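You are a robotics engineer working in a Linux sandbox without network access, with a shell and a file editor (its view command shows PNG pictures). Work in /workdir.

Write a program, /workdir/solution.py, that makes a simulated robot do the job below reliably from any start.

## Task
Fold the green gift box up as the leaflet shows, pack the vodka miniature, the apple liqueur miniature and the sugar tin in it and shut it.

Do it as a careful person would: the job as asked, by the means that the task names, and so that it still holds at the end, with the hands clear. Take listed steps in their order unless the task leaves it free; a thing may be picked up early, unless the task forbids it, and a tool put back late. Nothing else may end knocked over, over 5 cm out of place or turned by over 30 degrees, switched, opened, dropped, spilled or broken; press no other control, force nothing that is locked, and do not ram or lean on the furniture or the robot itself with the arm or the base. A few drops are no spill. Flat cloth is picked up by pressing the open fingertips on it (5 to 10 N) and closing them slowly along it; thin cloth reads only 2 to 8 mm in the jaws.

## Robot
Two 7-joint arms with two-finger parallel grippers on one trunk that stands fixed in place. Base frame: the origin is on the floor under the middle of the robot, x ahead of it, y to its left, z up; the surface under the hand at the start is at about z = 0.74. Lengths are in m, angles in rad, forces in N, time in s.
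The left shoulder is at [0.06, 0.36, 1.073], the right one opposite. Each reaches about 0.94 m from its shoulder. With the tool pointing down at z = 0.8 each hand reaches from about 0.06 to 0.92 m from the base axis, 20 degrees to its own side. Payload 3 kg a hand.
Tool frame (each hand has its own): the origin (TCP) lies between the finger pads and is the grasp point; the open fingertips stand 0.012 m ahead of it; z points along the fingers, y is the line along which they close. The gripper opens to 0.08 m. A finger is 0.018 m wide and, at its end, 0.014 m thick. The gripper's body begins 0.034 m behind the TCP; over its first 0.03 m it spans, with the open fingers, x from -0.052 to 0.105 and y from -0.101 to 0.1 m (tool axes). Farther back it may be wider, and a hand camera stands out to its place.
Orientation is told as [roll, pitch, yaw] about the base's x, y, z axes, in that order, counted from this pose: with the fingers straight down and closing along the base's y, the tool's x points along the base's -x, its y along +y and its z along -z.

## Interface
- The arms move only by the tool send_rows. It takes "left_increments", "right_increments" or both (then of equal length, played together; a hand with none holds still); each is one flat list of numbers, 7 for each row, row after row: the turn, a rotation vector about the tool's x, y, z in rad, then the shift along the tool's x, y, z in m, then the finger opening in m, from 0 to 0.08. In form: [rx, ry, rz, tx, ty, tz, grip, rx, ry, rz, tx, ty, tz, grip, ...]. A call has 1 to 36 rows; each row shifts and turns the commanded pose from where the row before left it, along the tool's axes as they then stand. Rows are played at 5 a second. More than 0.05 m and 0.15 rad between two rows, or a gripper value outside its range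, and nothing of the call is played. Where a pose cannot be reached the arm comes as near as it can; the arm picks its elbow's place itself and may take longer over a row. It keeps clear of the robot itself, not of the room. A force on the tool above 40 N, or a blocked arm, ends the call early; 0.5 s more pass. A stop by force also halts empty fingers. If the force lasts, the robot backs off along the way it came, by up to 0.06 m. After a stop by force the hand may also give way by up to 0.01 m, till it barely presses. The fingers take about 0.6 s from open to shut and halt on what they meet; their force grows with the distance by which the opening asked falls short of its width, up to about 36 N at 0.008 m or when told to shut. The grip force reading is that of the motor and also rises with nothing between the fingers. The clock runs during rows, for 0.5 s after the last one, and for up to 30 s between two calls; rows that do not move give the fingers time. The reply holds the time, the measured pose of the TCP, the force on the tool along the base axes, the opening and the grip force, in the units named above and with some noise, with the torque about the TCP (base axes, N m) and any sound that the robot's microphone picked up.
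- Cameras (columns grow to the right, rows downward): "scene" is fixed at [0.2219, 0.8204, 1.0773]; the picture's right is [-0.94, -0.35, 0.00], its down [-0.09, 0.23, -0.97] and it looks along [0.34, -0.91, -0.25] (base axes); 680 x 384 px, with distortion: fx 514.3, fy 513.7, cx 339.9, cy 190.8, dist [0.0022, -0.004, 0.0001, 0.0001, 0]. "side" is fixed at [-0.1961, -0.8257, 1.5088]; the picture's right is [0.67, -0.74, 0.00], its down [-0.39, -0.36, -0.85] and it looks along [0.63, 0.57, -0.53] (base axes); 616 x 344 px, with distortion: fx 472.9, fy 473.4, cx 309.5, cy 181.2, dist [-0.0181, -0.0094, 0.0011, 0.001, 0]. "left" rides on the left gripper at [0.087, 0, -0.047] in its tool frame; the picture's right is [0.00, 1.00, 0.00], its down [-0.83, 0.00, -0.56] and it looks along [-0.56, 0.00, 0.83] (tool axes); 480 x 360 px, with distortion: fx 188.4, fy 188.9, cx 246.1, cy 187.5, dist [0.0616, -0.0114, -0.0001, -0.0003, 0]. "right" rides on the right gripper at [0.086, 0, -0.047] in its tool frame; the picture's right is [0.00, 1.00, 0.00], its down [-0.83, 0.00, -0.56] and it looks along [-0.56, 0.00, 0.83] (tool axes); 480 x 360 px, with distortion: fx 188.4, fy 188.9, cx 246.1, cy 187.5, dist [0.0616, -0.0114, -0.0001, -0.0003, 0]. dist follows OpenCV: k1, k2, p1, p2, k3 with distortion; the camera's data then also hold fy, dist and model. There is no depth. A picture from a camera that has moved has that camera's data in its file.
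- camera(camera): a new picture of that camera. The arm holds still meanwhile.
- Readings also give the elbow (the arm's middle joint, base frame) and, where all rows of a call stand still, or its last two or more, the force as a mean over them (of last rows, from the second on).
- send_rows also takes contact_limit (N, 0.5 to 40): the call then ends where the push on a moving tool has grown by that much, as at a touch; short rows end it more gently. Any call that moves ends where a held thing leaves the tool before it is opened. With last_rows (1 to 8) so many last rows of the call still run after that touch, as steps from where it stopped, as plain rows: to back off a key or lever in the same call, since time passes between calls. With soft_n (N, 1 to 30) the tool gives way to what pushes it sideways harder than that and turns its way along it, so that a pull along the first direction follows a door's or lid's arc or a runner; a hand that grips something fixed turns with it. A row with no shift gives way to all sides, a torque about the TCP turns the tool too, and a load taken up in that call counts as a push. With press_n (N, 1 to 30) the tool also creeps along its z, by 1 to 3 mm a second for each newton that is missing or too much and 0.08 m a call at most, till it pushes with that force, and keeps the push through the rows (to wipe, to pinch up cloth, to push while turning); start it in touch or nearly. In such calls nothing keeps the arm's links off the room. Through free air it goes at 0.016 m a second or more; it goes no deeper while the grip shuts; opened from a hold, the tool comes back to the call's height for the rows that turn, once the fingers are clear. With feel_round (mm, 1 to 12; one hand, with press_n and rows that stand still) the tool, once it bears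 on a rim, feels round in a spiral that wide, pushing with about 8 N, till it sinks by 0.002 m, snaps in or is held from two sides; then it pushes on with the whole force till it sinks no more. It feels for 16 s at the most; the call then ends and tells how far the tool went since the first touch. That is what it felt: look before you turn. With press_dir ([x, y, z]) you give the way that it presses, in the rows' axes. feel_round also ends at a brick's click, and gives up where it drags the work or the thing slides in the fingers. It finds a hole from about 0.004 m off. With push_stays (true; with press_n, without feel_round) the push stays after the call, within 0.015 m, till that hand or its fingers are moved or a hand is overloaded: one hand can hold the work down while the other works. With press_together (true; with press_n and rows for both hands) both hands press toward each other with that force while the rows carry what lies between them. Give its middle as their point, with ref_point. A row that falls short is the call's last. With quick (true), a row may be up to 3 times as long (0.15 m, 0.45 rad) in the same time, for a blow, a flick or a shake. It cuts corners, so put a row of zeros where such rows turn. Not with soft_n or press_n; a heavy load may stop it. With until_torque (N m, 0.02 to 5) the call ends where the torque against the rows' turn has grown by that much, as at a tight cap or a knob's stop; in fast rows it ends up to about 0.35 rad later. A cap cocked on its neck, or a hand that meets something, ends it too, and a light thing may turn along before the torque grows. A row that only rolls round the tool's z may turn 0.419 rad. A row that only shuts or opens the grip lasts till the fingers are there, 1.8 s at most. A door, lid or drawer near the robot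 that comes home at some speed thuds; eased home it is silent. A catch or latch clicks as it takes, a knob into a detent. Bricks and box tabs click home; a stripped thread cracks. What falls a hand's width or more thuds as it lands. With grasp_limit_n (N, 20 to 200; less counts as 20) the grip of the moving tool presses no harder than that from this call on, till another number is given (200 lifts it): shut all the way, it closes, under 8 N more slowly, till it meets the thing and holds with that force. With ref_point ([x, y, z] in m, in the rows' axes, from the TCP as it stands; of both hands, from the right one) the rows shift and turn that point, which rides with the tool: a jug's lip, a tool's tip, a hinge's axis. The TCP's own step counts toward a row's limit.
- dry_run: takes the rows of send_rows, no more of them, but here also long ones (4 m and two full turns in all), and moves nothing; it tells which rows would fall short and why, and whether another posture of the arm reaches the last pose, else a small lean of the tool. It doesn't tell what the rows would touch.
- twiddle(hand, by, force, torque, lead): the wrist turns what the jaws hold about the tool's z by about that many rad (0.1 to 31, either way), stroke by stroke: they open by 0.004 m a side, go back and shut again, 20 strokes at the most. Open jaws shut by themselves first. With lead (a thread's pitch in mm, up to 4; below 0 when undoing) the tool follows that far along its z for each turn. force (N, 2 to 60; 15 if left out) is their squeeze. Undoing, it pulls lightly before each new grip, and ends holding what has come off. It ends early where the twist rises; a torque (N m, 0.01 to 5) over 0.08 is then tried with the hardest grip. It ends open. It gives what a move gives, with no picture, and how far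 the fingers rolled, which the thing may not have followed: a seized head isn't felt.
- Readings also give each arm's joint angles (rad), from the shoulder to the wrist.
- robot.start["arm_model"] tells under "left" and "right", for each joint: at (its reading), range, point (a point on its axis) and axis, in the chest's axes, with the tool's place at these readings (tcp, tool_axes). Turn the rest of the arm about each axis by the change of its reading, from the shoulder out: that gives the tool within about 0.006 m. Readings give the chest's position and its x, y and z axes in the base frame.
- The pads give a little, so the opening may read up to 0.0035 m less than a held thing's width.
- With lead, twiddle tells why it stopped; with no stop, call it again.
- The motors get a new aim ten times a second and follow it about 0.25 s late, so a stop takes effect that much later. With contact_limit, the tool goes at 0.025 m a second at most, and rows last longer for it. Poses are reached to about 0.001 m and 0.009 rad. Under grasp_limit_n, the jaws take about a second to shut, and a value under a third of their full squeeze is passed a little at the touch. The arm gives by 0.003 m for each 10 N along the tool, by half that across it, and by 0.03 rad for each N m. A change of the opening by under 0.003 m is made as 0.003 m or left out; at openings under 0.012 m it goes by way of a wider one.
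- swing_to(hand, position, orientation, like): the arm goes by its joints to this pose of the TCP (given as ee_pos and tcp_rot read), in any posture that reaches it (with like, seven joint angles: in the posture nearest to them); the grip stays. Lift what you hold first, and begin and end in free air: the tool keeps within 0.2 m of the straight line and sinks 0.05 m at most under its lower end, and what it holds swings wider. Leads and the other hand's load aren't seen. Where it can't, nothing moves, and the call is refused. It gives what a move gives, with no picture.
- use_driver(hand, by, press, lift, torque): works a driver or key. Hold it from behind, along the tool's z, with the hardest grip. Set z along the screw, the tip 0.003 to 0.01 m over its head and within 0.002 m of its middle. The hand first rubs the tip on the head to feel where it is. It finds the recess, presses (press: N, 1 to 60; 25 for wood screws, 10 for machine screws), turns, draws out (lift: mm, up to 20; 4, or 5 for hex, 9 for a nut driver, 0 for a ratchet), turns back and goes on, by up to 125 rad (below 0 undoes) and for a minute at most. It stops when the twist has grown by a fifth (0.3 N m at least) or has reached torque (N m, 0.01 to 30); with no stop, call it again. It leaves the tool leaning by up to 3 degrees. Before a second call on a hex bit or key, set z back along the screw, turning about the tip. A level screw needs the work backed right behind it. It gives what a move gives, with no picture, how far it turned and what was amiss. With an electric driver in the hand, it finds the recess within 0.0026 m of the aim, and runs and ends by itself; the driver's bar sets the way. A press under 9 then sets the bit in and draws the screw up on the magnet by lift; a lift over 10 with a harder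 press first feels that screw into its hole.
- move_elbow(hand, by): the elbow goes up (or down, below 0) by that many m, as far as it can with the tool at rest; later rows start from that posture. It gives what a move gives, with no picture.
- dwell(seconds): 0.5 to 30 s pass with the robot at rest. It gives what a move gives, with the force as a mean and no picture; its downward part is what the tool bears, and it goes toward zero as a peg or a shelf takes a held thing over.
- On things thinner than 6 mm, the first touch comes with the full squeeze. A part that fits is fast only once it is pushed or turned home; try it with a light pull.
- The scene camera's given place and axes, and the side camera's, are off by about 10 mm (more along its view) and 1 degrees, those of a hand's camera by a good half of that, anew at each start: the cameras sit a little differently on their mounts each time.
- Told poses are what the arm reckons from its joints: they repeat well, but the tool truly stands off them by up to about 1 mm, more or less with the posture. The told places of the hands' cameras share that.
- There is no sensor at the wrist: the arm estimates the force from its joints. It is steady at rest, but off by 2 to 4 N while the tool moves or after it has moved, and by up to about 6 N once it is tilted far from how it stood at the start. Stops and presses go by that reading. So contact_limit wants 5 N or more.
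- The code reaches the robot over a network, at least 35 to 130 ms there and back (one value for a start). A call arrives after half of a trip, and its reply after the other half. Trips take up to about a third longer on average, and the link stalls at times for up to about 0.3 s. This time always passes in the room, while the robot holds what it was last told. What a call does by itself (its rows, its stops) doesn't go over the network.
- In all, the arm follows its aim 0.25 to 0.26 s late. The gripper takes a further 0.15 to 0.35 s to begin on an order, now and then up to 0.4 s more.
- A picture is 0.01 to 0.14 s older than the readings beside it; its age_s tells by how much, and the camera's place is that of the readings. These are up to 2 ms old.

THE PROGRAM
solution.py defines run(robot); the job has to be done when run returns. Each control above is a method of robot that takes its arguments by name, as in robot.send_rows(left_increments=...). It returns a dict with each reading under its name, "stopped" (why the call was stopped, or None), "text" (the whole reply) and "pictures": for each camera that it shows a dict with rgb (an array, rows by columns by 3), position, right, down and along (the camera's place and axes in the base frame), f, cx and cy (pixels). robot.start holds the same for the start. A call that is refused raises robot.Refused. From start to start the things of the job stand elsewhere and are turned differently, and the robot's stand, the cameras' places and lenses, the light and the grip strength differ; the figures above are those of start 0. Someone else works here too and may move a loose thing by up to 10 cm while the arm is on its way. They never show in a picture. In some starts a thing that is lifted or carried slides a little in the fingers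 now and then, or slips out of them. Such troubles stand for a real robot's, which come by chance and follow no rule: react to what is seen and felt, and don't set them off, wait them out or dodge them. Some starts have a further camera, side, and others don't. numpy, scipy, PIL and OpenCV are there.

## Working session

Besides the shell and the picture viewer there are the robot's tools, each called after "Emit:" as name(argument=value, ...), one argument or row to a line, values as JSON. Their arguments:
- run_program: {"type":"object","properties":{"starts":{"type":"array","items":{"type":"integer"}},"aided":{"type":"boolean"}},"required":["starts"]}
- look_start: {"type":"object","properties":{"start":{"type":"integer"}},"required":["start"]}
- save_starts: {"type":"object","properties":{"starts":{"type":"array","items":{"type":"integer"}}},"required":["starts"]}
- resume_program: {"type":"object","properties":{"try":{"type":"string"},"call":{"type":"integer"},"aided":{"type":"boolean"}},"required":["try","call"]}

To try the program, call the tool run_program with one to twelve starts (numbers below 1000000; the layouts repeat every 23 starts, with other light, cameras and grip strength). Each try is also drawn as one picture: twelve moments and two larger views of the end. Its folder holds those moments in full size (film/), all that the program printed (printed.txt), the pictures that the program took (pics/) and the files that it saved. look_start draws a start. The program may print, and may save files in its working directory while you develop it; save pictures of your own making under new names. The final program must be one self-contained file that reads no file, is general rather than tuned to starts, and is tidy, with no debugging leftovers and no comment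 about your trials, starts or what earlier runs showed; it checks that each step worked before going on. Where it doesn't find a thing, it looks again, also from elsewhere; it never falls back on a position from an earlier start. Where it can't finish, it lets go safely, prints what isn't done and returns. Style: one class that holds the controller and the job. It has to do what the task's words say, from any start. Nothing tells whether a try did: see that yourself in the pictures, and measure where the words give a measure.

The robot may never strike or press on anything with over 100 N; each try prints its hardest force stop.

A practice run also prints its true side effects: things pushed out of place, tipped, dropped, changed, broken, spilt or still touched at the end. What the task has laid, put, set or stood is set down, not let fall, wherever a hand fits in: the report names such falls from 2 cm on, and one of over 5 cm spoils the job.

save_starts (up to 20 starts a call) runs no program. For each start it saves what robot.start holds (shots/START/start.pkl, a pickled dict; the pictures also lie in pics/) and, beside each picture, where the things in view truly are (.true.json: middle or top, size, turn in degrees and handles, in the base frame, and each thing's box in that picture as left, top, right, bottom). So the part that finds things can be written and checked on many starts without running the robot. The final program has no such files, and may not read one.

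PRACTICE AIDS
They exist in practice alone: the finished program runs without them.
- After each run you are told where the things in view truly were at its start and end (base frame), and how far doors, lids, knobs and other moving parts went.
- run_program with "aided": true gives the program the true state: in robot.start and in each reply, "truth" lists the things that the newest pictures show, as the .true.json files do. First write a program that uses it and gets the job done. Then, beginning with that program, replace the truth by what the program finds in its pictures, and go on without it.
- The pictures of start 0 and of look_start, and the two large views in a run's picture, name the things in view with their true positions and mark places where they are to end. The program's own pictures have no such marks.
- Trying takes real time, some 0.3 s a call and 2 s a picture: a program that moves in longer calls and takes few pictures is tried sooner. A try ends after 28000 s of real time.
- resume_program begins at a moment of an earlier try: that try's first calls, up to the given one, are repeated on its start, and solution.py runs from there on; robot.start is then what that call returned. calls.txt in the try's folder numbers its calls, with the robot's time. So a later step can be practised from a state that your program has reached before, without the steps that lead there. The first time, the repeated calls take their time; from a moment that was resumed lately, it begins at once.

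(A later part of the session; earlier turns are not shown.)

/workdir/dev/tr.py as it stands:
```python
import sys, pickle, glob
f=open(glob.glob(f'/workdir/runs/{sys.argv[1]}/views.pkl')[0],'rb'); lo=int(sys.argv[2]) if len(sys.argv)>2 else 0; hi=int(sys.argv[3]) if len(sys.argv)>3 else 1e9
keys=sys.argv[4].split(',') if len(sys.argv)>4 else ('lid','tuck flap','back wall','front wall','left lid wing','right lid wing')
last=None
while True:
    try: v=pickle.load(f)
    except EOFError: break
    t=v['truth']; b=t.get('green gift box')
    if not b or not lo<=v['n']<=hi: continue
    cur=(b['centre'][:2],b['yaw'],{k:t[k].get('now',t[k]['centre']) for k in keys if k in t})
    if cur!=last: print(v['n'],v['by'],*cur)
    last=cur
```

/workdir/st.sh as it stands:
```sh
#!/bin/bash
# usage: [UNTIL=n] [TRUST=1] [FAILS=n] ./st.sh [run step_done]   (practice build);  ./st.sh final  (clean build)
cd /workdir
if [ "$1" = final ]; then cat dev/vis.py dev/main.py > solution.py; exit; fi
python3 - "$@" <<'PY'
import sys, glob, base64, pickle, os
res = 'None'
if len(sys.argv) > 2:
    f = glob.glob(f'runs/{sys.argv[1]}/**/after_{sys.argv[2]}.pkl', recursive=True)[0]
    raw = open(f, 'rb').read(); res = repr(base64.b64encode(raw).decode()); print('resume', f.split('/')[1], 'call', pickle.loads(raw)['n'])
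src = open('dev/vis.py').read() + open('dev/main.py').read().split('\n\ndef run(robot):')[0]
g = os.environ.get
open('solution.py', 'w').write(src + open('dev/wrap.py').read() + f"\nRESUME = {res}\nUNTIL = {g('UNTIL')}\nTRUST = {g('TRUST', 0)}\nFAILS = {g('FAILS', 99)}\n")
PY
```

```bash
cd /workdir && python3 dev/tr.py 096_start320 0 185 'back wall,lid,front wall' | cut -c1-130; grep -E 'LOOK' runs/096_start320/log.txt | head -12 | cut -c1-150; ./st.sh final && cp dev/main.py dev/main_v10.py && cp solution.py dev/solution_v10.py && diff dev/solution_v9.py solution.py; python3 -c "import solution"; md5sum solution.py
```

```text
65 raise_back/watch/look [0.475, 0.008] -89.0 {'back wall': 0.0, 'lid': -0.0, 'front wall': 88.7}
73 raise_back/fold_back/look [0.475, 0.008] -89.0 {'back wall': 0.0, 'lid': -0.0, 'front wall': 89.8}
98 raise_back/watch/look [0.475, 0.008] -89.0 {'back wall': 0.0, 'lid': -0.0, 'front wall': 88.8}
102 hold_front/hover/look [0.475, 0.008] -89.0 {'back wall': -0.1, 'lid': -0.0, 'front wall': 88.8}
106 raise_back/fold_back/look [0.475, 0.008] -89.0 {'back wall': -0.1, 'lid': -0.0, 'front wall': 89.7}
132 raise_back/watch/look [0.467, 0.007] -90.0 {'back wall': -0.1, 'lid': -0.0, 'front wall': 83.7}
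136 hold_front/hover/look [0.467, 0.007] -90.0 {'back wall': 20.0, 'lid': -0.0, 'front wall': 83.7}
140 raise_back/fold_back/look [0.462, 0.006] -90.0 {'back wall': 19.9, 'lid': -0.0, 'front wall': 80.0}
141 raise_back/fold_back/look [0.462, 0.006] -90.0 {'back wall': 19.9, 'lid': -0.0, 'front wall': 80.1}
168 fold_back/watch/look [0.46, 0.006] -90.0 {'back wall': 19.9, 'lid': -0.0, 'front wall': 80.1}
182 hold_front/hover/look [0.46, 0.006] -90.0 {'back wall': 50.6, 'lid': -0.0, 'front wall': 80.4}
#66 LOOK raise_back/watch/look 0.85 0.5s d=[-0.2  0.2  0.1]
#70 LOOK hold_front/hover/look 0.83 0.1s d=[-0.3 -0.3  0. ]
#74 LOOK raise_back/fold_back/look 0.86 0.4s d=[-0.1 -0.   0.1] B=0.0-0.3
#99 LOOK raise_back/watch/look 0.85 0.6s d=[-0.3 -0.3 -0. ]
#103 LOOK hold_front/hover/look 0.84 0.1s d=[-0.4 -0.2 -0. ]
#107 LOOK raise_back/fold_back/look 0.85 0.4s d=[-0.1 -0.2  0. ] B=-0.1-0.1
#133 LOOK raise_back/watch/look 0.47 1.0s d=[-3.4  0.2  0.1] F=83.7+5.6
#137 LOOK hold_front/hover/look 0.46 0.4s d=[-4.1  0.6 -0.2] F=83.7+6.1 B=20.0-20.2
#141 LOOK raise_back/fold_back/look 0.50 0.9s d=[-2.4  1.1 -0.2] F=80.1+10.0 B=19.9-10.4
#169 LOOK fold_back/watch/look 0.86 0.4s d=[-0.2  0.2  0.1]
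#171 LOOK raise_back/fold_back/look 0.86 0.7s d=[-0.1  0.1  0.1]
#179 LOOK raise_back/watch/look 0.85 1.2s d=[0.  0.2 0.1] lfe=-15.2-0.2 lbe=0.2-0.5
852c852,854
<         """Sets down what the hands carry, lets go of everything and draws them out of the work."""
---
>         """Sets down what the hands carry, lets go of everything and draws them out of the work, last the one that steadies the box."""
>         if any(name in GIFTS for name in self.holding.values()):
>             self.call('dwell', seconds=1.0)  # jaws that have lost a gift take a moment to shut
854c856
<         for hand in HANDS[::-1]:
---
>         for hand in sorted(HANDS[::-1], key=lambda hand: self.holding.get(hand) == 'front wall'):
1071c1073
<         self.look()
---
>         self.look('back')
6fe30f178d9583a55fc0370fe4aaedbe  solution.py
```

Emit:
run_program(
  starts=[412,413,414,415,416,417,418,419,420,421,422,423],
)

```text
start 412: the program ran to its end; ended at 963 s after 471 calls; force stops 0; side effects: none; picture: runs/097_start412/film.png
truly, at the start (base frame, m): green gift box middle [0.533, -0.091, 0.741], turned -124.0 degrees; vodka miniature middle [0.319, -0.316, 0.75], turned -153.0 degrees; green gift box inside top [0.536, -0.093, 0.743], turned -124.0 degrees; apple liqueur miniature middle [0.455, -0.368, 0.75], turned 140.0 degrees; sugar tin middle [0.716, 0.215, 0.749], turned 1.0 degrees; green gift box right back ear middle [0.537, -0.248, 0.741], turned to 0.0 degrees (shut 90.0, open 0.0); green gift box right lid wing middle [0.621, -0.291, 0.741], turned to 0.0 degrees (shut 90.0, open 0.0); green gift box right inner wall middle [0.418, -0.259, 0.741], turned to 0.0 degrees (shut 90.0, open 0.0); green gift box right wall top middle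 [0.437, -0.231, 0.741], turned to 0.0 degrees (shut 90.0, open 0.0); green gift box right outer wall middle [0.457, -0.202, 0.741], turned to 0.0 degrees (shut 90.0, open 0.0); green gift box back wall middle [0.61, -0.144, 0.741], turned to -0.0 degrees (shut 90.0, open 0.0); green gift box lid middle [0.685, -0.195, 0.741], turned to -0.0 degrees (shut 90.0, open 0.0); green gift box right front ear middle [0.385, -0.144, 0.741], turned to -0.0 degrees (shut 90.0, open 0.0); green gift box tuck flap middle [0.758, -0.245, 0.741], turned to -0.0 degrees (shut 90.0, open 0.0); green gift box front wall middle [0.457, -0.039, 0.741], turned to 0.0 degrees (shut 90.0, open 0.0); green gift box left front ear middle [0.529, 0.066, 0.741], turned to -0.0 degrees (shut 90.0, open 0.0)
truly, at the end (base frame, m): green gift box middle [0.483, 0.007, 0.741], turned -88.0 degrees; vodka miniature middle [0.482, 0.058, 0.753], turned 92.0 degrees; green gift box inside top [0.487, 0.008, 0.743], turned -88.0 degrees; sugar tin middle [0.485, 0.005, 0.752], turned 3.0 degrees; green gift box left wall top middle [0.48, 0.108, 0.804], turned to 91.0 degrees (shut 90.0, open 0.0); green gift box left outer wall middle [0.48, 0.111, 0.773], turned to 89.6 degrees (shut 90.0, open 0.0); green gift box left lid wing middle [0.48, 0.1, 0.779], turned to 89.4 degrees (shut 90.0, open 0.0); green gift box left front ear middle [0.445, 0.106, 0.772], turned to 89.5 degrees (shut 90.0, open 0.0); green gift box left inner wall middle [0.48, 0.104, 0.773], turned to 88.4 degrees (shut 90.0, open 0.0); green gift box left back ear middle [0.513, 0.109, 0.771], turned to 89.6 degrees (shut 90.0, open 0.0); green gift box lid middle [0.484, 0.007, 0.802], turned to 91.1 degrees (shut 90.0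, open 0.0); green gift box right wall top middle [0.487, -0.093, 0.804], turned to 91.5 degrees (shut 90.0, open 0.0); green gift box tuck flap middle [0.424, 0.005, 0.772], turned to 88.5 degrees (shut 90.0, open 0.0); green gift box front wall middle [0.421, 0.005, 0.773], turned to 89.3 degrees (shut 90.0, open 0.0); green gift box back wall middle [0.544, 0.01, 0.773], turned to 91.1 degrees (shut 90.0, open 0.0); green gift box right outer wall middle [0.487, -0.096, 0.773], turned to 89.6 degrees (shut 90.0, open 0.0)
truly, parts that move: green gift box right back ear turns from 90 (shut) to 0 (open) degrees: 0 at the start, 0 to 147.3 on the way, 89.5 at the end; green gift box right lid wing turns from 90 (shut) to 0 (open) degrees: 0 at the start, 0 to 153.1 on the way, 90.4 at the end; green gift box right inner wall turns from 90 (shut) to 0 (open) degrees: 0 at the start, 0 to 117.9 on the way, 87.8 at the end; green gift box right wall top turns from 90 (shut) to 0 (open) degrees: 0 at the start, 0 to 99.3 on the way, 91.5 at the end; green gift box right outer wall turns from 90 (shut) to 0 (open) degrees: 0 at the start, 0 to 90.4 on the way, 89.6 at the end; green gift box back wall turns from 90 (shut) to 0 (open) degrees: -0 at the start, -0 to 92.8 on the way, 91.1 at the end; green gift box lid turns from 90 (shut) to 0 (open) degrees: -0 at the start, -4.1 to 91.1 on the way, 91.1 at the end; green gift box right front ear turns from 90 (shut) to 0 (open) degrees: -0 at the start, -30.5 to 144.4 on the way, 89.5 at the end
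The box is folded, packed and shut.

start 413: the program ran to its end; ended at 948 s after 457 calls; force stops 0; side effects: none; picture: runs/097_start413/film.png
truly, at the start (base frame, m): green gift box middle [0.477, 0.067, 0.741], turned -93.0 degrees; vodka miniature middle [0.439, -0.247, 0.75], turned -108.0 degrees; green gift box inside top [0.481, 0.067, 0.743], turned -93.0 degrees; apple liqueur miniature middle [0.673, -0.192, 0.75], turned 126.0 degrees; sugar tin middle [0.775, 0.191, 0.749], turned -144.0 degrees; green gift box left back ear middle [0.576, 0.189, 0.741], turned to 0.0 degrees (shut 90.0, open 0.0); green gift box left inner wall middle [0.489, 0.271, 0.741], turned to 0.0 degrees (shut 90.0, open 0.0); green gift box left wall top middle [0.487, 0.236, 0.741], turned to 0.0 degrees (shut 90.0, open 0.0); green gift box left lid wing middle [0.669, 0.171, 0.741], turned to 0.0 degrees (shut 90.0, open 0.0); green gift box left outer wall middle [0.485, 0.202, 0.741], turned to 0.0 degrees (shut 90.0, open 0.0); green gift box right inner wall middle [0.465, -0.137, 0.741], turned to 0.0 degrees (shut 90.0, open 0.0); green gift box right back ear middle [0.561, -0.066, 0.741], turned to 0.0 degrees (shut 90.0, open 0.0); green gift box right wall top middle [0.467, -0.103, 0.741], turned to 0.0 degrees (shut 90.0, open 0.0); green gift box right lid wing middle [0.655, -0.059, 0.741], turned to 0.0 degrees (shut 90.0, open 0.0); green gift box right outer wall middle [0.469, -0.068, 0.741], turned to 0.0 degrees (shut 90.0, open 0.0); green gift box back wall middle [0.57, 0.061, 0.741], turned to -0.0 degrees (shut 90.0, open 0.0)
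truly, at the end (base frame, m): green gift box middle [0.467, 0.061, 0.741], turned -90.0 degrees; vodka miniature middle [0.467, 0.111, 0.753], turned -88.0 degrees; green gift box inside top [0.471, 0.061, 0.743], turned -90.0 degrees; apple liqueur miniature middle [0.468, 0.013, 0.753], turned 91.0 degrees; sugar tin middle [0.468, 0.06, 0.752], turned -144.0 degrees; green gift box left wall top middle [0.468, 0.161, 0.805], turned to 88.3 degrees (shut 90.0, open 0.0); green gift box left outer wall middle [0.468, 0.165, 0.773], turned to 89.6 degrees (shut 90.0, open 0.0); green gift box left lid wing middle [0.468, 0.153, 0.779], turned to 90.8 degrees (shut 90.0, open 0.0); green gift box left inner wall middle [0.468, 0.157, 0.774], turned to 91.0 degrees (shut 90.0, open 0.0); green gift box left front ear middle [0.433, 0.161, 0.772], turned to 89.5 degrees (shut 90.0, open 0.0); green gift box left back ear middle [0.501, 0.161, 0.771], turned to 89.6 degrees (shut 90.0, open 0.0); green gift box lid middle [0.468, 0.061, 0.802], turned to 91.1 degrees (shut 90.0, open 0.0); green gift box right wall top middle [0.467, -0.039, 0.805], turned to 88.4 degrees (shut 90.0, open 0.0); green gift box tuck flap middle [0.409, 0.061, 0.772], turned to 88.5 degrees (shut 90.0, open 0.0); green gift box front wall middle [0.406, 0.061, 0.773], turned to 89.2 degrees (shut 90.0, open 0.0); green gift box back wall middle [0.528, 0.061, 0.773], turned to 91.1 degrees (shut 90.0, open 0.0)
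truly, parts that move: green gift box left back ear turns from 90 (shut) to 0 (open) degrees: 0 at the start, 0 to 147.5 on the way, 89.6 at the end; green gift box left inner wall turns from 90 (shut) to 0 (open) degrees: 0 at the start, 0 to 119.6 on the way, 91 at the end; green gift box left wall top turns from 90 (shut) to 0 (open) degrees: 0 at the start, 0 to 98.7 on the way, 88.3 at the end; green gift box left lid wing turns from 90 (shut) to 0 (open) degrees: 0 at the start, 0 to 153.6 on the way, 90.8 at the end; green gift box left outer wall turns from 90 (shut) to 0 (open) degrees: 0 at the start, 0 to 90.4 on the way, 89.6 at the end; green gift box right inner wall turns from 90 (shut) to 0 (open) degrees: 0 at the start, 0 to 117.2 on the way, 90.9 at the end; green gift box right back ear turns from 90 (shut) to 0 (open) degrees: 0 at the start, 0 to 147.1 on the way, 89.5 at the end; green gift box right wall top turns from 90 (shut) to 0 (open) degrees: 0 at the start, 0 to 99.1 on the way, 88.4 at the end
The box is folded, packed and shut.

start 414: the program ran to its end; ended at 1038 s after 510 calls; force stops 0; side effects: none; picture: runs/097_start414/film.png
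truly, at the start (base frame, m): green gift box middle [0.609, 0.087, 0.741], turned 177.0 degrees; vodka miniature middle [0.418, -0.301, 0.75], turned 7.0 degrees; green gift box inside top [0.609, 0.083, 0.743], turned 177.0 degrees; apple liqueur miniature middle [0.411, -0.168, 0.75], turned 66.0 degrees; sugar tin middle [0.715, 0.314, 0.749], turned -162.0 degrees; green gift box front wall middle [0.613, 0.179, 0.741], turned to 0.0 degrees (shut 90.0, open 0.0); green gift box right front ear middle [0.486, 0.184, 0.741], turned to -0.0 degrees (shut 90.0, open 0.0); green gift box left front ear middle [0.74, 0.173, 0.741], turned to -0.0 degrees (shut 90.0, open 0.0); green gift box tuck flap middle [0.597, -0.185, 0.741], turned to -0.0 degrees (shut 90.0, open 0.0); green gift box lid middle [0.6, -0.098, 0.741], turned to -0.0 degrees (shut 90.0, open 0.0); green gift box left lid wing middle [0.716, -0.104, 0.741], turned to 0.0 degrees (shut 90.0, open 0.0); green gift box right outer wall middle [0.474, 0.093, 0.741], turned to 0.0 degrees (shut 90.0, open 0.0); green gift box left outer wall middle [0.744, 0.081, 0.741], turned to 0.0 degrees (shut 90.0, open 0.0); green gift box right wall top middle [0.439, 0.094, 0.741], turned to 0.0 degrees (shut 90.0, open 0.0); green gift box right lid wing middle [0.485, -0.093, 0.741], turned to 0.0 degrees (shut 90.0, open 0.0); green gift box back wall middle [0.605, -0.006, 0.741], turned to -0.0 degrees (shut 90.0, open 0.0)
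truly, at the end (base frame, m): green gift box middle [0.526, 0.111, 0.741], turned -92.0 degrees; vodka miniature middle [0.526, 0.161, 0.753], turned -92.0 degrees; green gift box inside top [0.53, 0.111, 0.743], turned -92.0 degrees; apple liqueur miniature middle [0.525, 0.063, 0.753], turned 89.0 degrees; sugar tin middle [0.525, 0.109, 0.752], turned -164.0 degrees; green gift box left wall top middle [0.529, 0.211, 0.805], turned to 89.1 degrees (shut 90.0, open 0.0); green gift box left outer wall middle [0.529, 0.215, 0.773], turned to 89.6 degrees (shut 90.0, open 0.0); green gift box left lid wing middle [0.529, 0.203, 0.779], turned to 90.2 degrees (shut 90.0, open 0.0); green gift box left front ear middle [0.494, 0.212, 0.772], turned to 89.5 degrees (shut 90.0, open 0.0); green gift box left inner wall middle [0.529, 0.207, 0.774], turned to 90.3 degrees (shut 90.0, open 0.0); green gift box left back ear middle [0.562, 0.21, 0.771], turned to 89.6 degrees (shut 90.0, open 0.0); green gift box lid middle [0.526, 0.111, 0.802], turned to 91.1 degrees (shut 90.0, open 0.0); green gift box right wall top middle [0.523, 0.011, 0.805], turned to 88.6 degrees (shut 90.0, open 0.0); green gift box tuck flap middle [0.467, 0.113, 0.772], turned to 88.5 degrees (shut 90.0, open 0.0); green gift box front wall middle [0.464, 0.113, 0.773], turned to 89.2 degrees (shut 90.0, open 0.0); green gift box back wall middle [0.587, 0.109, 0.773], turned to 91.1 degrees (shut 90.0, open 0.0)
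truly, parts that move: green gift box front wall turns from 90 (shut) to 0 (open) degrees: 0 at the start, 0 to 147.5 on the way, 89.2 at the end; green gift box right front ear turns from 90 (shut) to 0 (open) degrees: -0 at the start, -26.7 to 144.7 on the way, 89.5 at the end; green gift box left front ear turns from 90 (shut) to 0 (open) degrees: -0 at the start, -26.7 to 146.1 on the way, 89.5 at the end; green gift box tuck flap turns from 90 (shut) to 0 (open) degrees: -0 at the start, -1.6 to 110.9 on the way, 88.5 at the end; green gift box lid turns from 90 (shut) to 0 (open) degrees: -0 at the start, -5.2 to 91.1 on the way, 91.1 at the end; green gift box left lid wing turns from 90 (shut) to 0 (open) degrees: 0 at the start, 0 to 152.4 on the way, 90.2 at the end; green gift box right outer wall turns from 90 (shut) to 0 (open) degrees: 0 at the start, 0 to 90.4 on the way, 89.6 at the end; green gift box left outer wall turns from 90 (shut) to 0 (open) degrees: 0 at the start, 0 to 90.4 on the way, 89.6 at the end
The box is folded, packed and shut.

start 415: the program ran to its end; ended at 934 s after 455 calls; force stops 0; side effects: none; picture: runs/097_start415/film.png
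truly, at the start (base frame, m): green gift box middle [0.481, 0.028, 0.741], turned -110.0 degrees; vodka miniature middle [0.439, -0.273, 0.75], turned -91.0 degrees; green gift box inside top [0.484, 0.026, 0.743], turned -110.0 degrees; apple liqueur miniature middle [0.665, -0.228, 0.75], turned 94.0 degrees; sugar tin middle [0.6, 0.35, 0.749], turned 74.0 degrees; green gift box left inner wall middle [0.549, 0.22, 0.741], turned to 0.0 degrees (shut 90.0, open 0.0); green gift box left wall top middle [0.537, 0.188, 0.741], turned to 0.0 degrees (shut 90.0, open 0.0); green gift box left back ear middle [0.61, 0.117, 0.741], turned to 0.0 degrees (shut 90.0, open 0.0); green gift box left outer wall middle [0.526, 0.155, 0.741], turned to 0.0 degrees (shut 90.0, open 0.0); green gift box right lid wing middle [0.617, -0.143, 0.741], turned to 0.0 degrees (shut 90.0, open 0.0); green gift box left lid wing middle [0.694, 0.074, 0.741], turned to 0.0 degrees (shut 90.0, open 0.0); green gift box right back ear middle [0.524, -0.123, 0.741], turned to 0.0 degrees (shut 90.0, open 0.0); green gift box left front ear middle [0.437, 0.178, 0.741], turned to -0.0 degrees (shut 90.0, open 0.0); green gift box right inner wall middle [0.412, -0.165, 0.741], turned to 0.0 degrees (shut 90.0, open 0.0); green gift box back wall middle [0.568, -0.004, 0.741], turned to -0.0 degrees (shut 90.0, open 0.0); green gift box right wall top middle [0.424, -0.133, 0.741], turned to 0.0 degrees (shut 90.0, open 0.0)
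truly, at the end (base frame, m): green gift box middle [0.482, 0.029, 0.741], turned -88.0 degrees; vodka miniature middle [0.481, 0.079, 0.753], turned -87.0 degrees; green gift box inside top [0.486, 0.029, 0.743], turned -88.0 degrees; apple liqueur miniature middle [0.485, -0.018, 0.753], turned 92.0 degrees; sugar tin middle [0.483, 0.027, 0.752], turned 76.0 degrees; green gift box left wall top middle [0.478, 0.129, 0.805], turned to 88.7 degrees (shut 90.0, open 0.0); green gift box left outer wall middle [0.478, 0.133, 0.773], turned to 89.6 degrees (shut 90.0, open 0.0); green gift box left lid wing middle [0.479, 0.121, 0.779], turned to 90.9 degrees (shut 90.0, open 0.0); green gift box left inner wall middle [0.478, 0.125, 0.774], turned to 90.7 degrees (shut 90.0, open 0.0); green gift box left front ear middle [0.444, 0.128, 0.772], turned to 89.5 degrees (shut 90.0, open 0.0); green gift box left back ear middle [0.511, 0.13, 0.771], turned to 89.6 degrees (shut 90.0, open 0.0); green gift box right wall top middle [0.486, -0.071, 0.805], turned to 88.6 degrees (shut 90.0, open 0.0); green gift box lid middle [0.482, 0.029, 0.802], turned to 91.2 degrees (shut 90.0, open 0.0); green gift box tuck flap middle [0.423, 0.027, 0.772], turned to 88.4 degrees (shut 90.0, open 0.0); green gift box front wall middle [0.42, 0.027, 0.773], turned to 89.3 degrees (shut 90.0, open 0.0); green gift box back wall middle [0.543, 0.032, 0.773], turned to 91.1 degrees (shut 90.0, open 0.0)
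truly, parts that move: green gift box left inner wall turns from 90 (shut) to 0 (open) degrees: 0 at the start, 0 to 118.6 on the way, 90.7 at the end; green gift box left wall top turns from 90 (shut) to 0 (open) degrees: 0 at the start, 0 to 99.2 on the way, 88.7 at the end; green gift box left back ear turns from 90 (shut) to 0 (open) degrees: 0 at the start, 0 to 147 on the way, 89.6 at the end; green gift box left outer wall turns from 90 (shut) to 0 (open) degrees: 0 at the start, 0 to 90.4 on the way, 89.6 at the end; green gift box right lid wing turns from 90 (shut) to 0 (open) degrees: 0 at the start, 0 to 151.3 on the way, 89.3 at the end; green gift box left lid wing turns from 90 (shut) to 0 (open) degrees: 0 at the start, 0 to 153.7 on the way, 90.9 at the end; green gift box right back ear turns from 90 (shut) to 0 (open) degrees: 0 at the start, 0 to 147.5 on the way, 89.5 at the end; green gift box left front ear turns from 90 (shut) to 0 (open) degrees: -0 at the start, -28.3 to 144.5 on the way, 89.5 at the end
The box is folded, packed and shut.

start 416: the program ran to its end; ended at 953 s after 455 calls; force stops 0; side effects: none; picture: runs/097_start416/film.png
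truly, at the start (base frame, m): green gift box middle [0.47, 0.023, 0.741], turned -105.0 degrees; vodka miniature middle [0.373, -0.278, 0.75], turned 15.0 degrees; green gift box inside top [0.474, 0.022, 0.743], turned -105.0 degrees; apple liqueur miniature middle [0.631, -0.281, 0.75], turned -87.0 degrees; sugar tin middle [0.729, 0.198, 0.749], turned 7.0 degrees; green gift box right lid wing middle [0.618, -0.137, 0.741], turned to 0.0 degrees (shut 90.0, open 0.0); green gift box right back ear middle [0.525, -0.124, 0.741], turned to 0.0 degrees (shut 90.0, open 0.0); green gift box right inner wall middle [0.416, -0.173, 0.741], turned to 0.0 degrees (shut 90.0, open 0.0); green gift box left outer wall middle [0.505, 0.154, 0.741], turned to 0.0 degrees (shut 90.0, open 0.0); green gift box right wall top middle [0.425, -0.14, 0.741], turned to 0.0 degrees (shut 90.0, open 0.0); green gift box left wall top middle [0.514, 0.187, 0.741], turned to 0.0 degrees (shut 90.0, open 0.0); green gift box left back ear middle [0.592, 0.122, 0.741], turned to 0.0 degrees (shut 90.0, open 0.0); green gift box left inner wall middle [0.523, 0.22, 0.741], turned to 0.0 degrees (shut 90.0, open 0.0); green gift box right outer wall middle [0.434, -0.107, 0.741], turned to 0.0 degrees (shut 90.0, open 0.0); green gift box left front ear middle [0.415, 0.17, 0.741], turned to -0.0 degrees (shut 90.0, open 0.0); green gift box lid middle [0.648, -0.025, 0.741], turned to -0.0 degrees (shut 90.0, open 0.0)
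truly, at the end (base frame, m): green gift box middle [0.478, -0.002, 0.741], turned -85.0 degrees; vodka miniature middle [0.472, 0.047, 0.753], turned -84.0 degrees; green gift box inside top [0.482, -0.002, 0.743], turned -85.0 degrees; apple liqueur miniature middle [0.482, -0.05, 0.753], turned -85.0 degrees; sugar tin middle [0.48, -0.004, 0.752], turned 12.0 degrees; green gift box left wall top middle [0.47, 0.097, 0.805], turned to 89.2 degrees (shut 90.0, open 0.0); green gift box left outer wall middle [0.47, 0.101, 0.773], turned to 89.6 degrees (shut 90.0, open 0.0); green gift box left lid wing middle [0.471, 0.089, 0.779], turned to 90.6 degrees (shut 90.0, open 0.0); green gift box left inner wall middle [0.471, 0.094, 0.774], turned to 90.1 degrees (shut 90.0, open 0.0); green gift box left front ear middle [0.436, 0.095, 0.772], turned to 89.5 degrees (shut 90.0, open 0.0); green gift box left back ear middle [0.504, 0.1, 0.771], turned to 89.6 degrees (shut 90.0, open 0.0); green gift box lid middle [0.479, -0.002, 0.802], turned to 91.1 degrees (shut 90.0, open 0.0); green gift box right wall top middle [0.487, -0.102, 0.805], turned to 89.7 degrees (shut 90.0, open 0.0); green gift box tuck flap middle [0.42, -0.007, 0.772], turned to 88.5 degrees (shut 90.0, open 0.0); green gift box front wall middle [0.417, -0.007, 0.773], turned to 89.2 degrees (shut 90.0, open 0.0); green gift box back wall middle [0.539, 0.003, 0.773], turned to 91.1 degrees (shut 90.0, open 0.0)
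truly, parts that move: green gift box right lid wing turns from 90 (shut) to 0 (open) degrees: 0 at the start, 0 to 151.7 on the way, 89.6 at the end; green gift box right back ear turns from 90 (shut) to 0 (open) degrees: 0 at the start, 0 to 146.5 on the way, 89.5 at the end; green gift box right inner wall turns from 90 (shut) to 0 (open) degrees: 0 at the start, 0 to 111.1 on the way, 89.7 at the end; green gift box left outer wall turns from 90 (shut) to 0 (open) degrees: 0 at the start, 0 to 90.4 on the way, 89.6 at the end; green gift box right wall top turns from 90 (shut) to 0 (open) degrees: 0 at the start, 0 to 99.3 on the way, 89.7 at the end; green gift box left wall top turns from 90 (shut) to 0 (open) degrees: 0 at the start, 0 to 99.3 on the way, 89.2 at the end; green gift box left back ear turns from 90 (shut) to 0 (open) degrees: 0 at the start, 0 to 147.2 on the way, 89.6 at the end; green gift box left inner wall turns from 90 (shut) to 0 (open) degrees: 0 at the start, 0 to 113.7 on the way, 90.1 at the end
The box is folded, packed and shut.

start 417: the program ran to its end; ended at 1063 s after 533 calls; force stops 0; side effects: none; picture: runs/097_start417/film.png
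truly, at the start (base frame, m): green gift box middle [0.383, -0.113, 0.741], turned -93.0 degrees; vodka miniature middle [0.303, -0.418, 0.75], turned 75.0 degrees; green gift box inside top [0.387, -0.114, 0.743], turned -93.0 degrees; apple liqueur miniature middle [0.514, -0.389, 0.75], turned 63.0 degrees; sugar tin middle [0.583, 0.087, 0.749], turned -23.0 degrees; green gift box left lid wing middle [0.573, -0.007, 0.741], turned to 0.0 degrees (shut 90.0, open 0.0); green gift box lid middle [0.567, -0.122, 0.741], turned to -0.0 degrees (shut 90.0, open 0.0); green gift box tuck flap middle [0.655, -0.126, 0.741], turned to -0.0 degrees (shut 90.0, open 0.0); green gift box left back ear middle [0.48, 0.01, 0.741], turned to 0.0 degrees (shut 90.0, open 0.0); green gift box back wall middle [0.476, -0.118, 0.741], turned to -0.0 degrees (shut 90.0, open 0.0); green gift box right inner wall middle [0.373, -0.317, 0.741], turned to 0.0 degrees (shut 90.0, open 0.0); green gift box right wall top middle [0.375, -0.283, 0.741], turned to 0.0 degrees (shut 90.0, open 0.0); green gift box left outer wall middle [0.389, 0.021, 0.741], turned to 0.0 degrees (shut 90.0, open 0.0); green gift box right lid wing middle [0.563, -0.237, 0.741], turned to 0.0 degrees (shut 90.0, open 0.0); gift box leaflet middle [0.817, -0.247, 0.873], turned -93.0 degrees; green gift box left wall top middle [0.391, 0.056, 0.741], turned to 0.0 degrees (shut 90.0, open 0.0)
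truly, at the end (base frame, m): green gift box middle [0.477, 0.062, 0.741], turned -84.0 degrees; vodka miniature middle [0.473, 0.112, 0.753], turned 98.0 degrees; green gift box inside top [0.481, 0.063, 0.743], turned -84.0 degrees; apple liqueur miniature middle [0.484, 0.014, 0.753], turned 96.0 degrees; sugar tin middle [0.477, 0.061, 0.752], turned -22.0 degrees; green gift box left wall top middle [0.466, 0.162, 0.805], turned to 88.4 degrees (shut 90.0, open 0.0); green gift box left outer wall middle [0.465, 0.165, 0.773], turned to 89.6 degrees (shut 90.0, open 0.0); green gift box left lid wing middle [0.467, 0.154, 0.779], turned to 89.8 degrees (shut 90.0, open 0.0); green gift box left inner wall middle [0.466, 0.158, 0.774], turned to 90.9 degrees (shut 90.0, open 0.0); green gift box left front ear middle [0.432, 0.158, 0.772], turned to 89.5 degrees (shut 90.0, open 0.0); green gift box left back ear middle [0.499, 0.166, 0.771], turned to 89.6 degrees (shut 90.0, open 0.0); green gift box right wall top middle [0.488, -0.037, 0.805], turned to 88.4 degrees (shut 90.0, open 0.0); green gift box lid middle [0.477, 0.062, 0.802], turned to 91.2 degrees (shut 90.0, open 0.0); green gift box tuck flap middle [0.419, 0.056, 0.772], turned to 88.4 degrees (shut 90.0, open 0.0); green gift box front wall middle [0.416, 0.055, 0.773], turned to 89.3 degrees (shut 90.0, open 0.0); green gift box back wall middle [0.538, 0.069, 0.773], turned to 91.1 degrees (shut 90.0, open 0.0)
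truly, parts that move: green gift box left lid wing turns from 90 (shut) to 0 (open) degrees: 0 at the start, 0 to 151.9 on the way, 89.8 at the end; green gift box lid turns from 90 (shut) to 0 (open) degrees: -0 at the start, -5 to 91.2 on the way, 91.2 at the end; green gift box tuck flap turns from 90 (shut) to 0 (open) degrees: -0 at the start, -1 to 112.9 on the way, 88.4 at the end; green gift box left back ear turns from 90 (shut) to 0 (open) degrees: 0 at the start, 0 to 147.2 on the way, 89.6 at the end; green gift box back wall turns from 90 (shut) to 0 (open) degrees: -0 at the start, -0 to 92.1 on the way, 91.1 at the end; green gift box right inner wall turns from 90 (shut) to 0 (open) degrees: 0 at the start, 0 to 117.2 on the way, 90.9 at the end; green gift box right wall top turns from 90 (shut) to 0 (open) degrees: 0 at the start, 0 to 98.9 on the way, 88.4 at the end; green gift box left outer wall turns from 90 (shut) to 0 (open) degrees: 0 at the start, 0 to 90.4 on the way, 89.6 at the end
Could not lay the blank out: stopped in row 7 (left hand): the held thing left the tool; the commanded pose is now the measured one
The box is folded, packed and shut.

start 418: the program ran to its end; ended at 959 s after 461 calls; force stops 0; side effects: none; picture: runs/097_start418/film.png
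truly, at the start (base frame, m): green gift box middle [0.407, 0.105, 0.741], turned -87.0 degrees; vodka miniature middle [0.429, -0.182, 0.75], turned -177.0 degrees; green gift box inside top [0.411, 0.105, 0.743], turned -87.0 degrees; apple liqueur miniature middle [0.607, -0.109, 0.75], turned -50.0 degrees; sugar tin middle [0.519, 0.509, 0.749], turned 130.0 degrees; green gift box right lid wing middle [0.598, -0.001, 0.741], turned to 0.0 degrees (shut 90.0, open 0.0); green gift box right back ear middle [0.505, -0.018, 0.741], turned to 0.0 degrees (shut 90.0, open 0.0); green gift box right inner wall middle [0.418, -0.099, 0.741], turned to 0.0 degrees (shut 90.0, open 0.0); green gift box left inner wall middle [0.397, 0.309, 0.741], turned to 0.0 degrees (shut 90.0, open 0.0); green gift box left back ear middle [0.492, 0.237, 0.741], turned to 0.0 degrees (shut 90.0, open 0.0); green gift box left wall top middle [0.398, 0.275, 0.741], turned to 0.0 degrees (shut 90.0, open 0.0); green gift box right wall top middle [0.416, -0.065, 0.741], turned to 0.0 degrees (shut 90.0, open 0.0); green gift box left lid wing middle [0.586, 0.23, 0.741], turned to 0.0 degrees (shut 90.0, open 0.0); green gift box left outer wall middle [0.4, 0.24, 0.741], turned to 0.0 degrees (shut 90.0, open 0.0); green gift box tuck flap middle [0.679, 0.119, 0.741], turned to -0.0 degrees (shut 90.0, open 0.0); green gift box right outer wall middle [0.414, -0.03, 0.741], turned to 0.0 degrees (shut 90.0, open 0.0)
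truly, at the end (base frame, m): green gift box middle [0.459, 0.14, 0.741], turned -91.0 degrees; vodka miniature middle [0.461, 0.191, 0.753], turned 88.0 degrees; green gift box inside top [0.463, 0.14, 0.743], turned -91.0 degrees; apple liqueur miniature middle [0.457, 0.092, 0.753], turned -91.0 degrees; sugar tin middle [0.456, 0.139, 0.752], turned 129.0 degrees; green gift box left wall top middle [0.46, 0.24, 0.805], turned to 89.8 degrees (shut 90.0, open 0.0); green gift box left outer wall middle [0.46, 0.243, 0.773], turned to 89.6 degrees (shut 90.0, open 0.0); green gift box left lid wing middle [0.46, 0.232, 0.779], turned to 89.1 degrees (shut 90.0, open 0.0); green gift box left front ear middle [0.426, 0.24, 0.772], turned to 89.5 degrees (shut 90.0, open 0.0); green gift box left inner wall middle [0.46, 0.236, 0.774], turned to 89.6 degrees (shut 90.0, open 0.0); green gift box left back ear middle [0.494, 0.239, 0.771], turned to 89.6 degrees (shut 90.0, open 0.0); green gift box lid middle [0.459, 0.14, 0.802], turned to 91.1 degrees (shut 90.0, open 0.0); green gift box right wall top middle [0.457, 0.039, 0.805], turned to 89.2 degrees (shut 90.0, open 0.0); green gift box tuck flap middle [0.4, 0.141, 0.772], turned to 88.5 degrees (shut 90.0, open 0.0); green gift box front wall middle [0.397, 0.141, 0.773], turned to 89.2 degrees (shut 90.0, open 0.0); green gift box back wall middle [0.519, 0.139, 0.773], turned to 91.1 degrees (shut 90.0, open 0.0)
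truly, parts that move: green gift box right lid wing turns from 90 (shut) to 0 (open) degrees: 0 at the start, 0 to 151.7 on the way, 89.6 at the end; green gift box right back ear turns from 90 (shut) to 0 (open) degrees: 0 at the start, 0 to 147.6 on the way, 89.5 at the end; green gift box right inner wall turns from 90 (shut) to 0 (open) degrees: 0 at the start, 0 to 110.8 on the way, 90.1 at the end; green gift box left inner wall turns from 90 (shut) to 0 (open) degrees: 0 at the start, 0 to 111.4 on the way, 89.6 at the end; green gift box left back ear turns from 90 (shut) to 0 (open) degrees: 0 at the start, 0 to 146.3 on the way, 89.6 at the end; green gift box left wall top turns from 90 (shut) to 0 (open) degrees: 0 at the start, 0 to 99.2 on the way, 89.8 at the end; green gift box right wall top turns from 90 (shut) to 0 (open) degrees: 0 at the start, 0 to 99.3 on the way, 89.2 at the end; green gift box left lid wing turns from 90 (shut) to 0 (open) degrees: 0 at the start, 0 to 150.2 on the way, 89.1 at the end
Could not pack the vodka miniature: the vodka miniature is not seen in the box
The box is folded, packed and shut.

start 419: the program ran to its end; ended at 972 s after 456 calls; force stops 0; side effects: none; picture: runs/097_start419/film.png
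truly, at the start (base frame, m): green gift box middle [0.471, 0.147, 0.741], turned -79.0 degrees; vodka miniature middle [0.66, -0.153, 0.75], turned 3.0 degrees; green gift box inside top [0.475, 0.148, 0.743], turned -79.0 degrees; apple liqueur miniature middle [0.69, -0.038, 0.75], turned -108.0 degrees; sugar tin middle [0.605, 0.422, 0.749], turned 95.0 degrees; green gift box left back ear middle [0.538, 0.289, 0.741], turned to 0.0 degrees (shut 90.0, open 0.0); green gift box left lid wing middle [0.632, 0.295, 0.741], turned to 0.0 degrees (shut 90.0, open 0.0); green gift box left wall top middle [0.44, 0.314, 0.741], turned to 0.0 degrees (shut 90.0, open 0.0); green gift box left inner wall middle [0.433, 0.348, 0.741], turned to 0.0 degrees (shut 90.0, open 0.0); green gift box left outer wall middle [0.446, 0.28, 0.741], turned to 0.0 degrees (shut 90.0, open 0.0); green gift box right inner wall middle [0.509, -0.053, 0.741], turned to 0.0 degrees (shut 90.0, open 0.0); green gift box right back ear middle [0.585, 0.039, 0.741], turned to 0.0 degrees (shut 90.0, open 0.0); green gift box right wall top middle [0.503, -0.02, 0.741], turned to 0.0 degrees (shut 90.0, open 0.0); green gift box back wall middle [0.563, 0.165, 0.741], turned to -0.0 degrees (shut 90.0, open 0.0); green gift box right lid wing middle [0.675, 0.068, 0.741], turned to 0.0 degrees (shut 90.0, open 0.0); green gift box lid middle [0.653, 0.182, 0.741], turned to -0.0 degrees (shut 90.0, open 0.0)
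truly, at the end (base frame, m): green gift box middle [0.497, 0.166, 0.741], turned -86.0 degrees; vodka miniature middle [0.495, 0.217, 0.753], turned -85.0 degrees; green gift box inside top [0.501, 0.167, 0.743], turned -86.0 degrees; apple liqueur miniature middle [0.5, 0.119, 0.753], turned -85.0 degrees; green gift box left wall top middle [0.49, 0.266, 0.805], turned to 88.6 degrees (shut 90.0, open 0.0); green gift box left outer wall middle [0.49, 0.27, 0.773], turned to 89.6 degrees (shut 90.0, open 0.0); green gift box left lid wing middle [0.491, 0.258, 0.779], turned to 89.6 degrees (shut 90.0, open 0.0); green gift box left inner wall middle [0.49, 0.263, 0.774], turned to 90.7 degrees (shut 90.0, open 0.0); green gift box left front ear middle [0.456, 0.264, 0.772], turned to 89.5 degrees (shut 90.0, open 0.0); green gift box left back ear middle [0.523, 0.269, 0.771], turned to 89.6 degrees (shut 90.0, open 0.0); green gift box right wall top middle [0.505, 0.066, 0.805], turned to 88.5 degrees (shut 90.0, open 0.0); green gift box lid middle [0.498, 0.166, 0.802], turned to 91.0 degrees (shut 90.0, open 0.0); green gift box tuck flap middle [0.439, 0.162, 0.772], turned to 88.6 degrees (shut 90.0, open 0.0); green gift box front wall middle [0.436, 0.162, 0.773], turned to 89.2 degrees (shut 90.0, open 0.0); green gift box back wall middle [0.558, 0.171, 0.773], turned to 91.2 degrees (shut 90.0, open 0.0); green gift box right outer wall middle [0.505, 0.063, 0.773], turned to 89.6 degrees (shut 90.0, open 0.0)
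truly, parts that move: green gift box left back ear turns from 90 (shut) to 0 (open) degrees: 0 at the start, 0 to 146.8 on the way, 89.6 at the end; green gift box left lid wing turns from 90 (shut) to 0 (open) degrees: 0 at the start, 0 to 151.5 on the way, 89.6 at the end; green gift box left wall top turns from 90 (shut) to 0 (open) degrees: 0 at the start, 0 to 99.1 on the way, 88.6 at the end; green gift box left inner wall turns from 90 (shut) to 0 (open) degrees: 0 at the start, 0 to 119.4 on the way, 90.7 at the end; green gift box left outer wall turns from 90 (shut) to 0 (open) degrees: 0 at the start, 0 to 90.4 on the way, 89.6 at the end; green gift box right inner wall turns from 90 (shut) to 0 (open) degrees: 0 at the start, 0 to 116.2 on the way, 90.8 at the end; green gift box right back ear turns from 90 (shut) to 0 (open) degrees: 0 at the start, 0 to 146.7 on the way, 89.5 at the end; green gift box right wall top turns from 90 (shut) to 0 (open) degrees: 0 at the start, 0 to 99.3 on the way, 88.5 at the end
The box is folded, packed and shut.

start 420: the program ran to its end; ended at 967 s after 455 calls; force stops 0; side effects: none; picture: runs/097_start420/film.png
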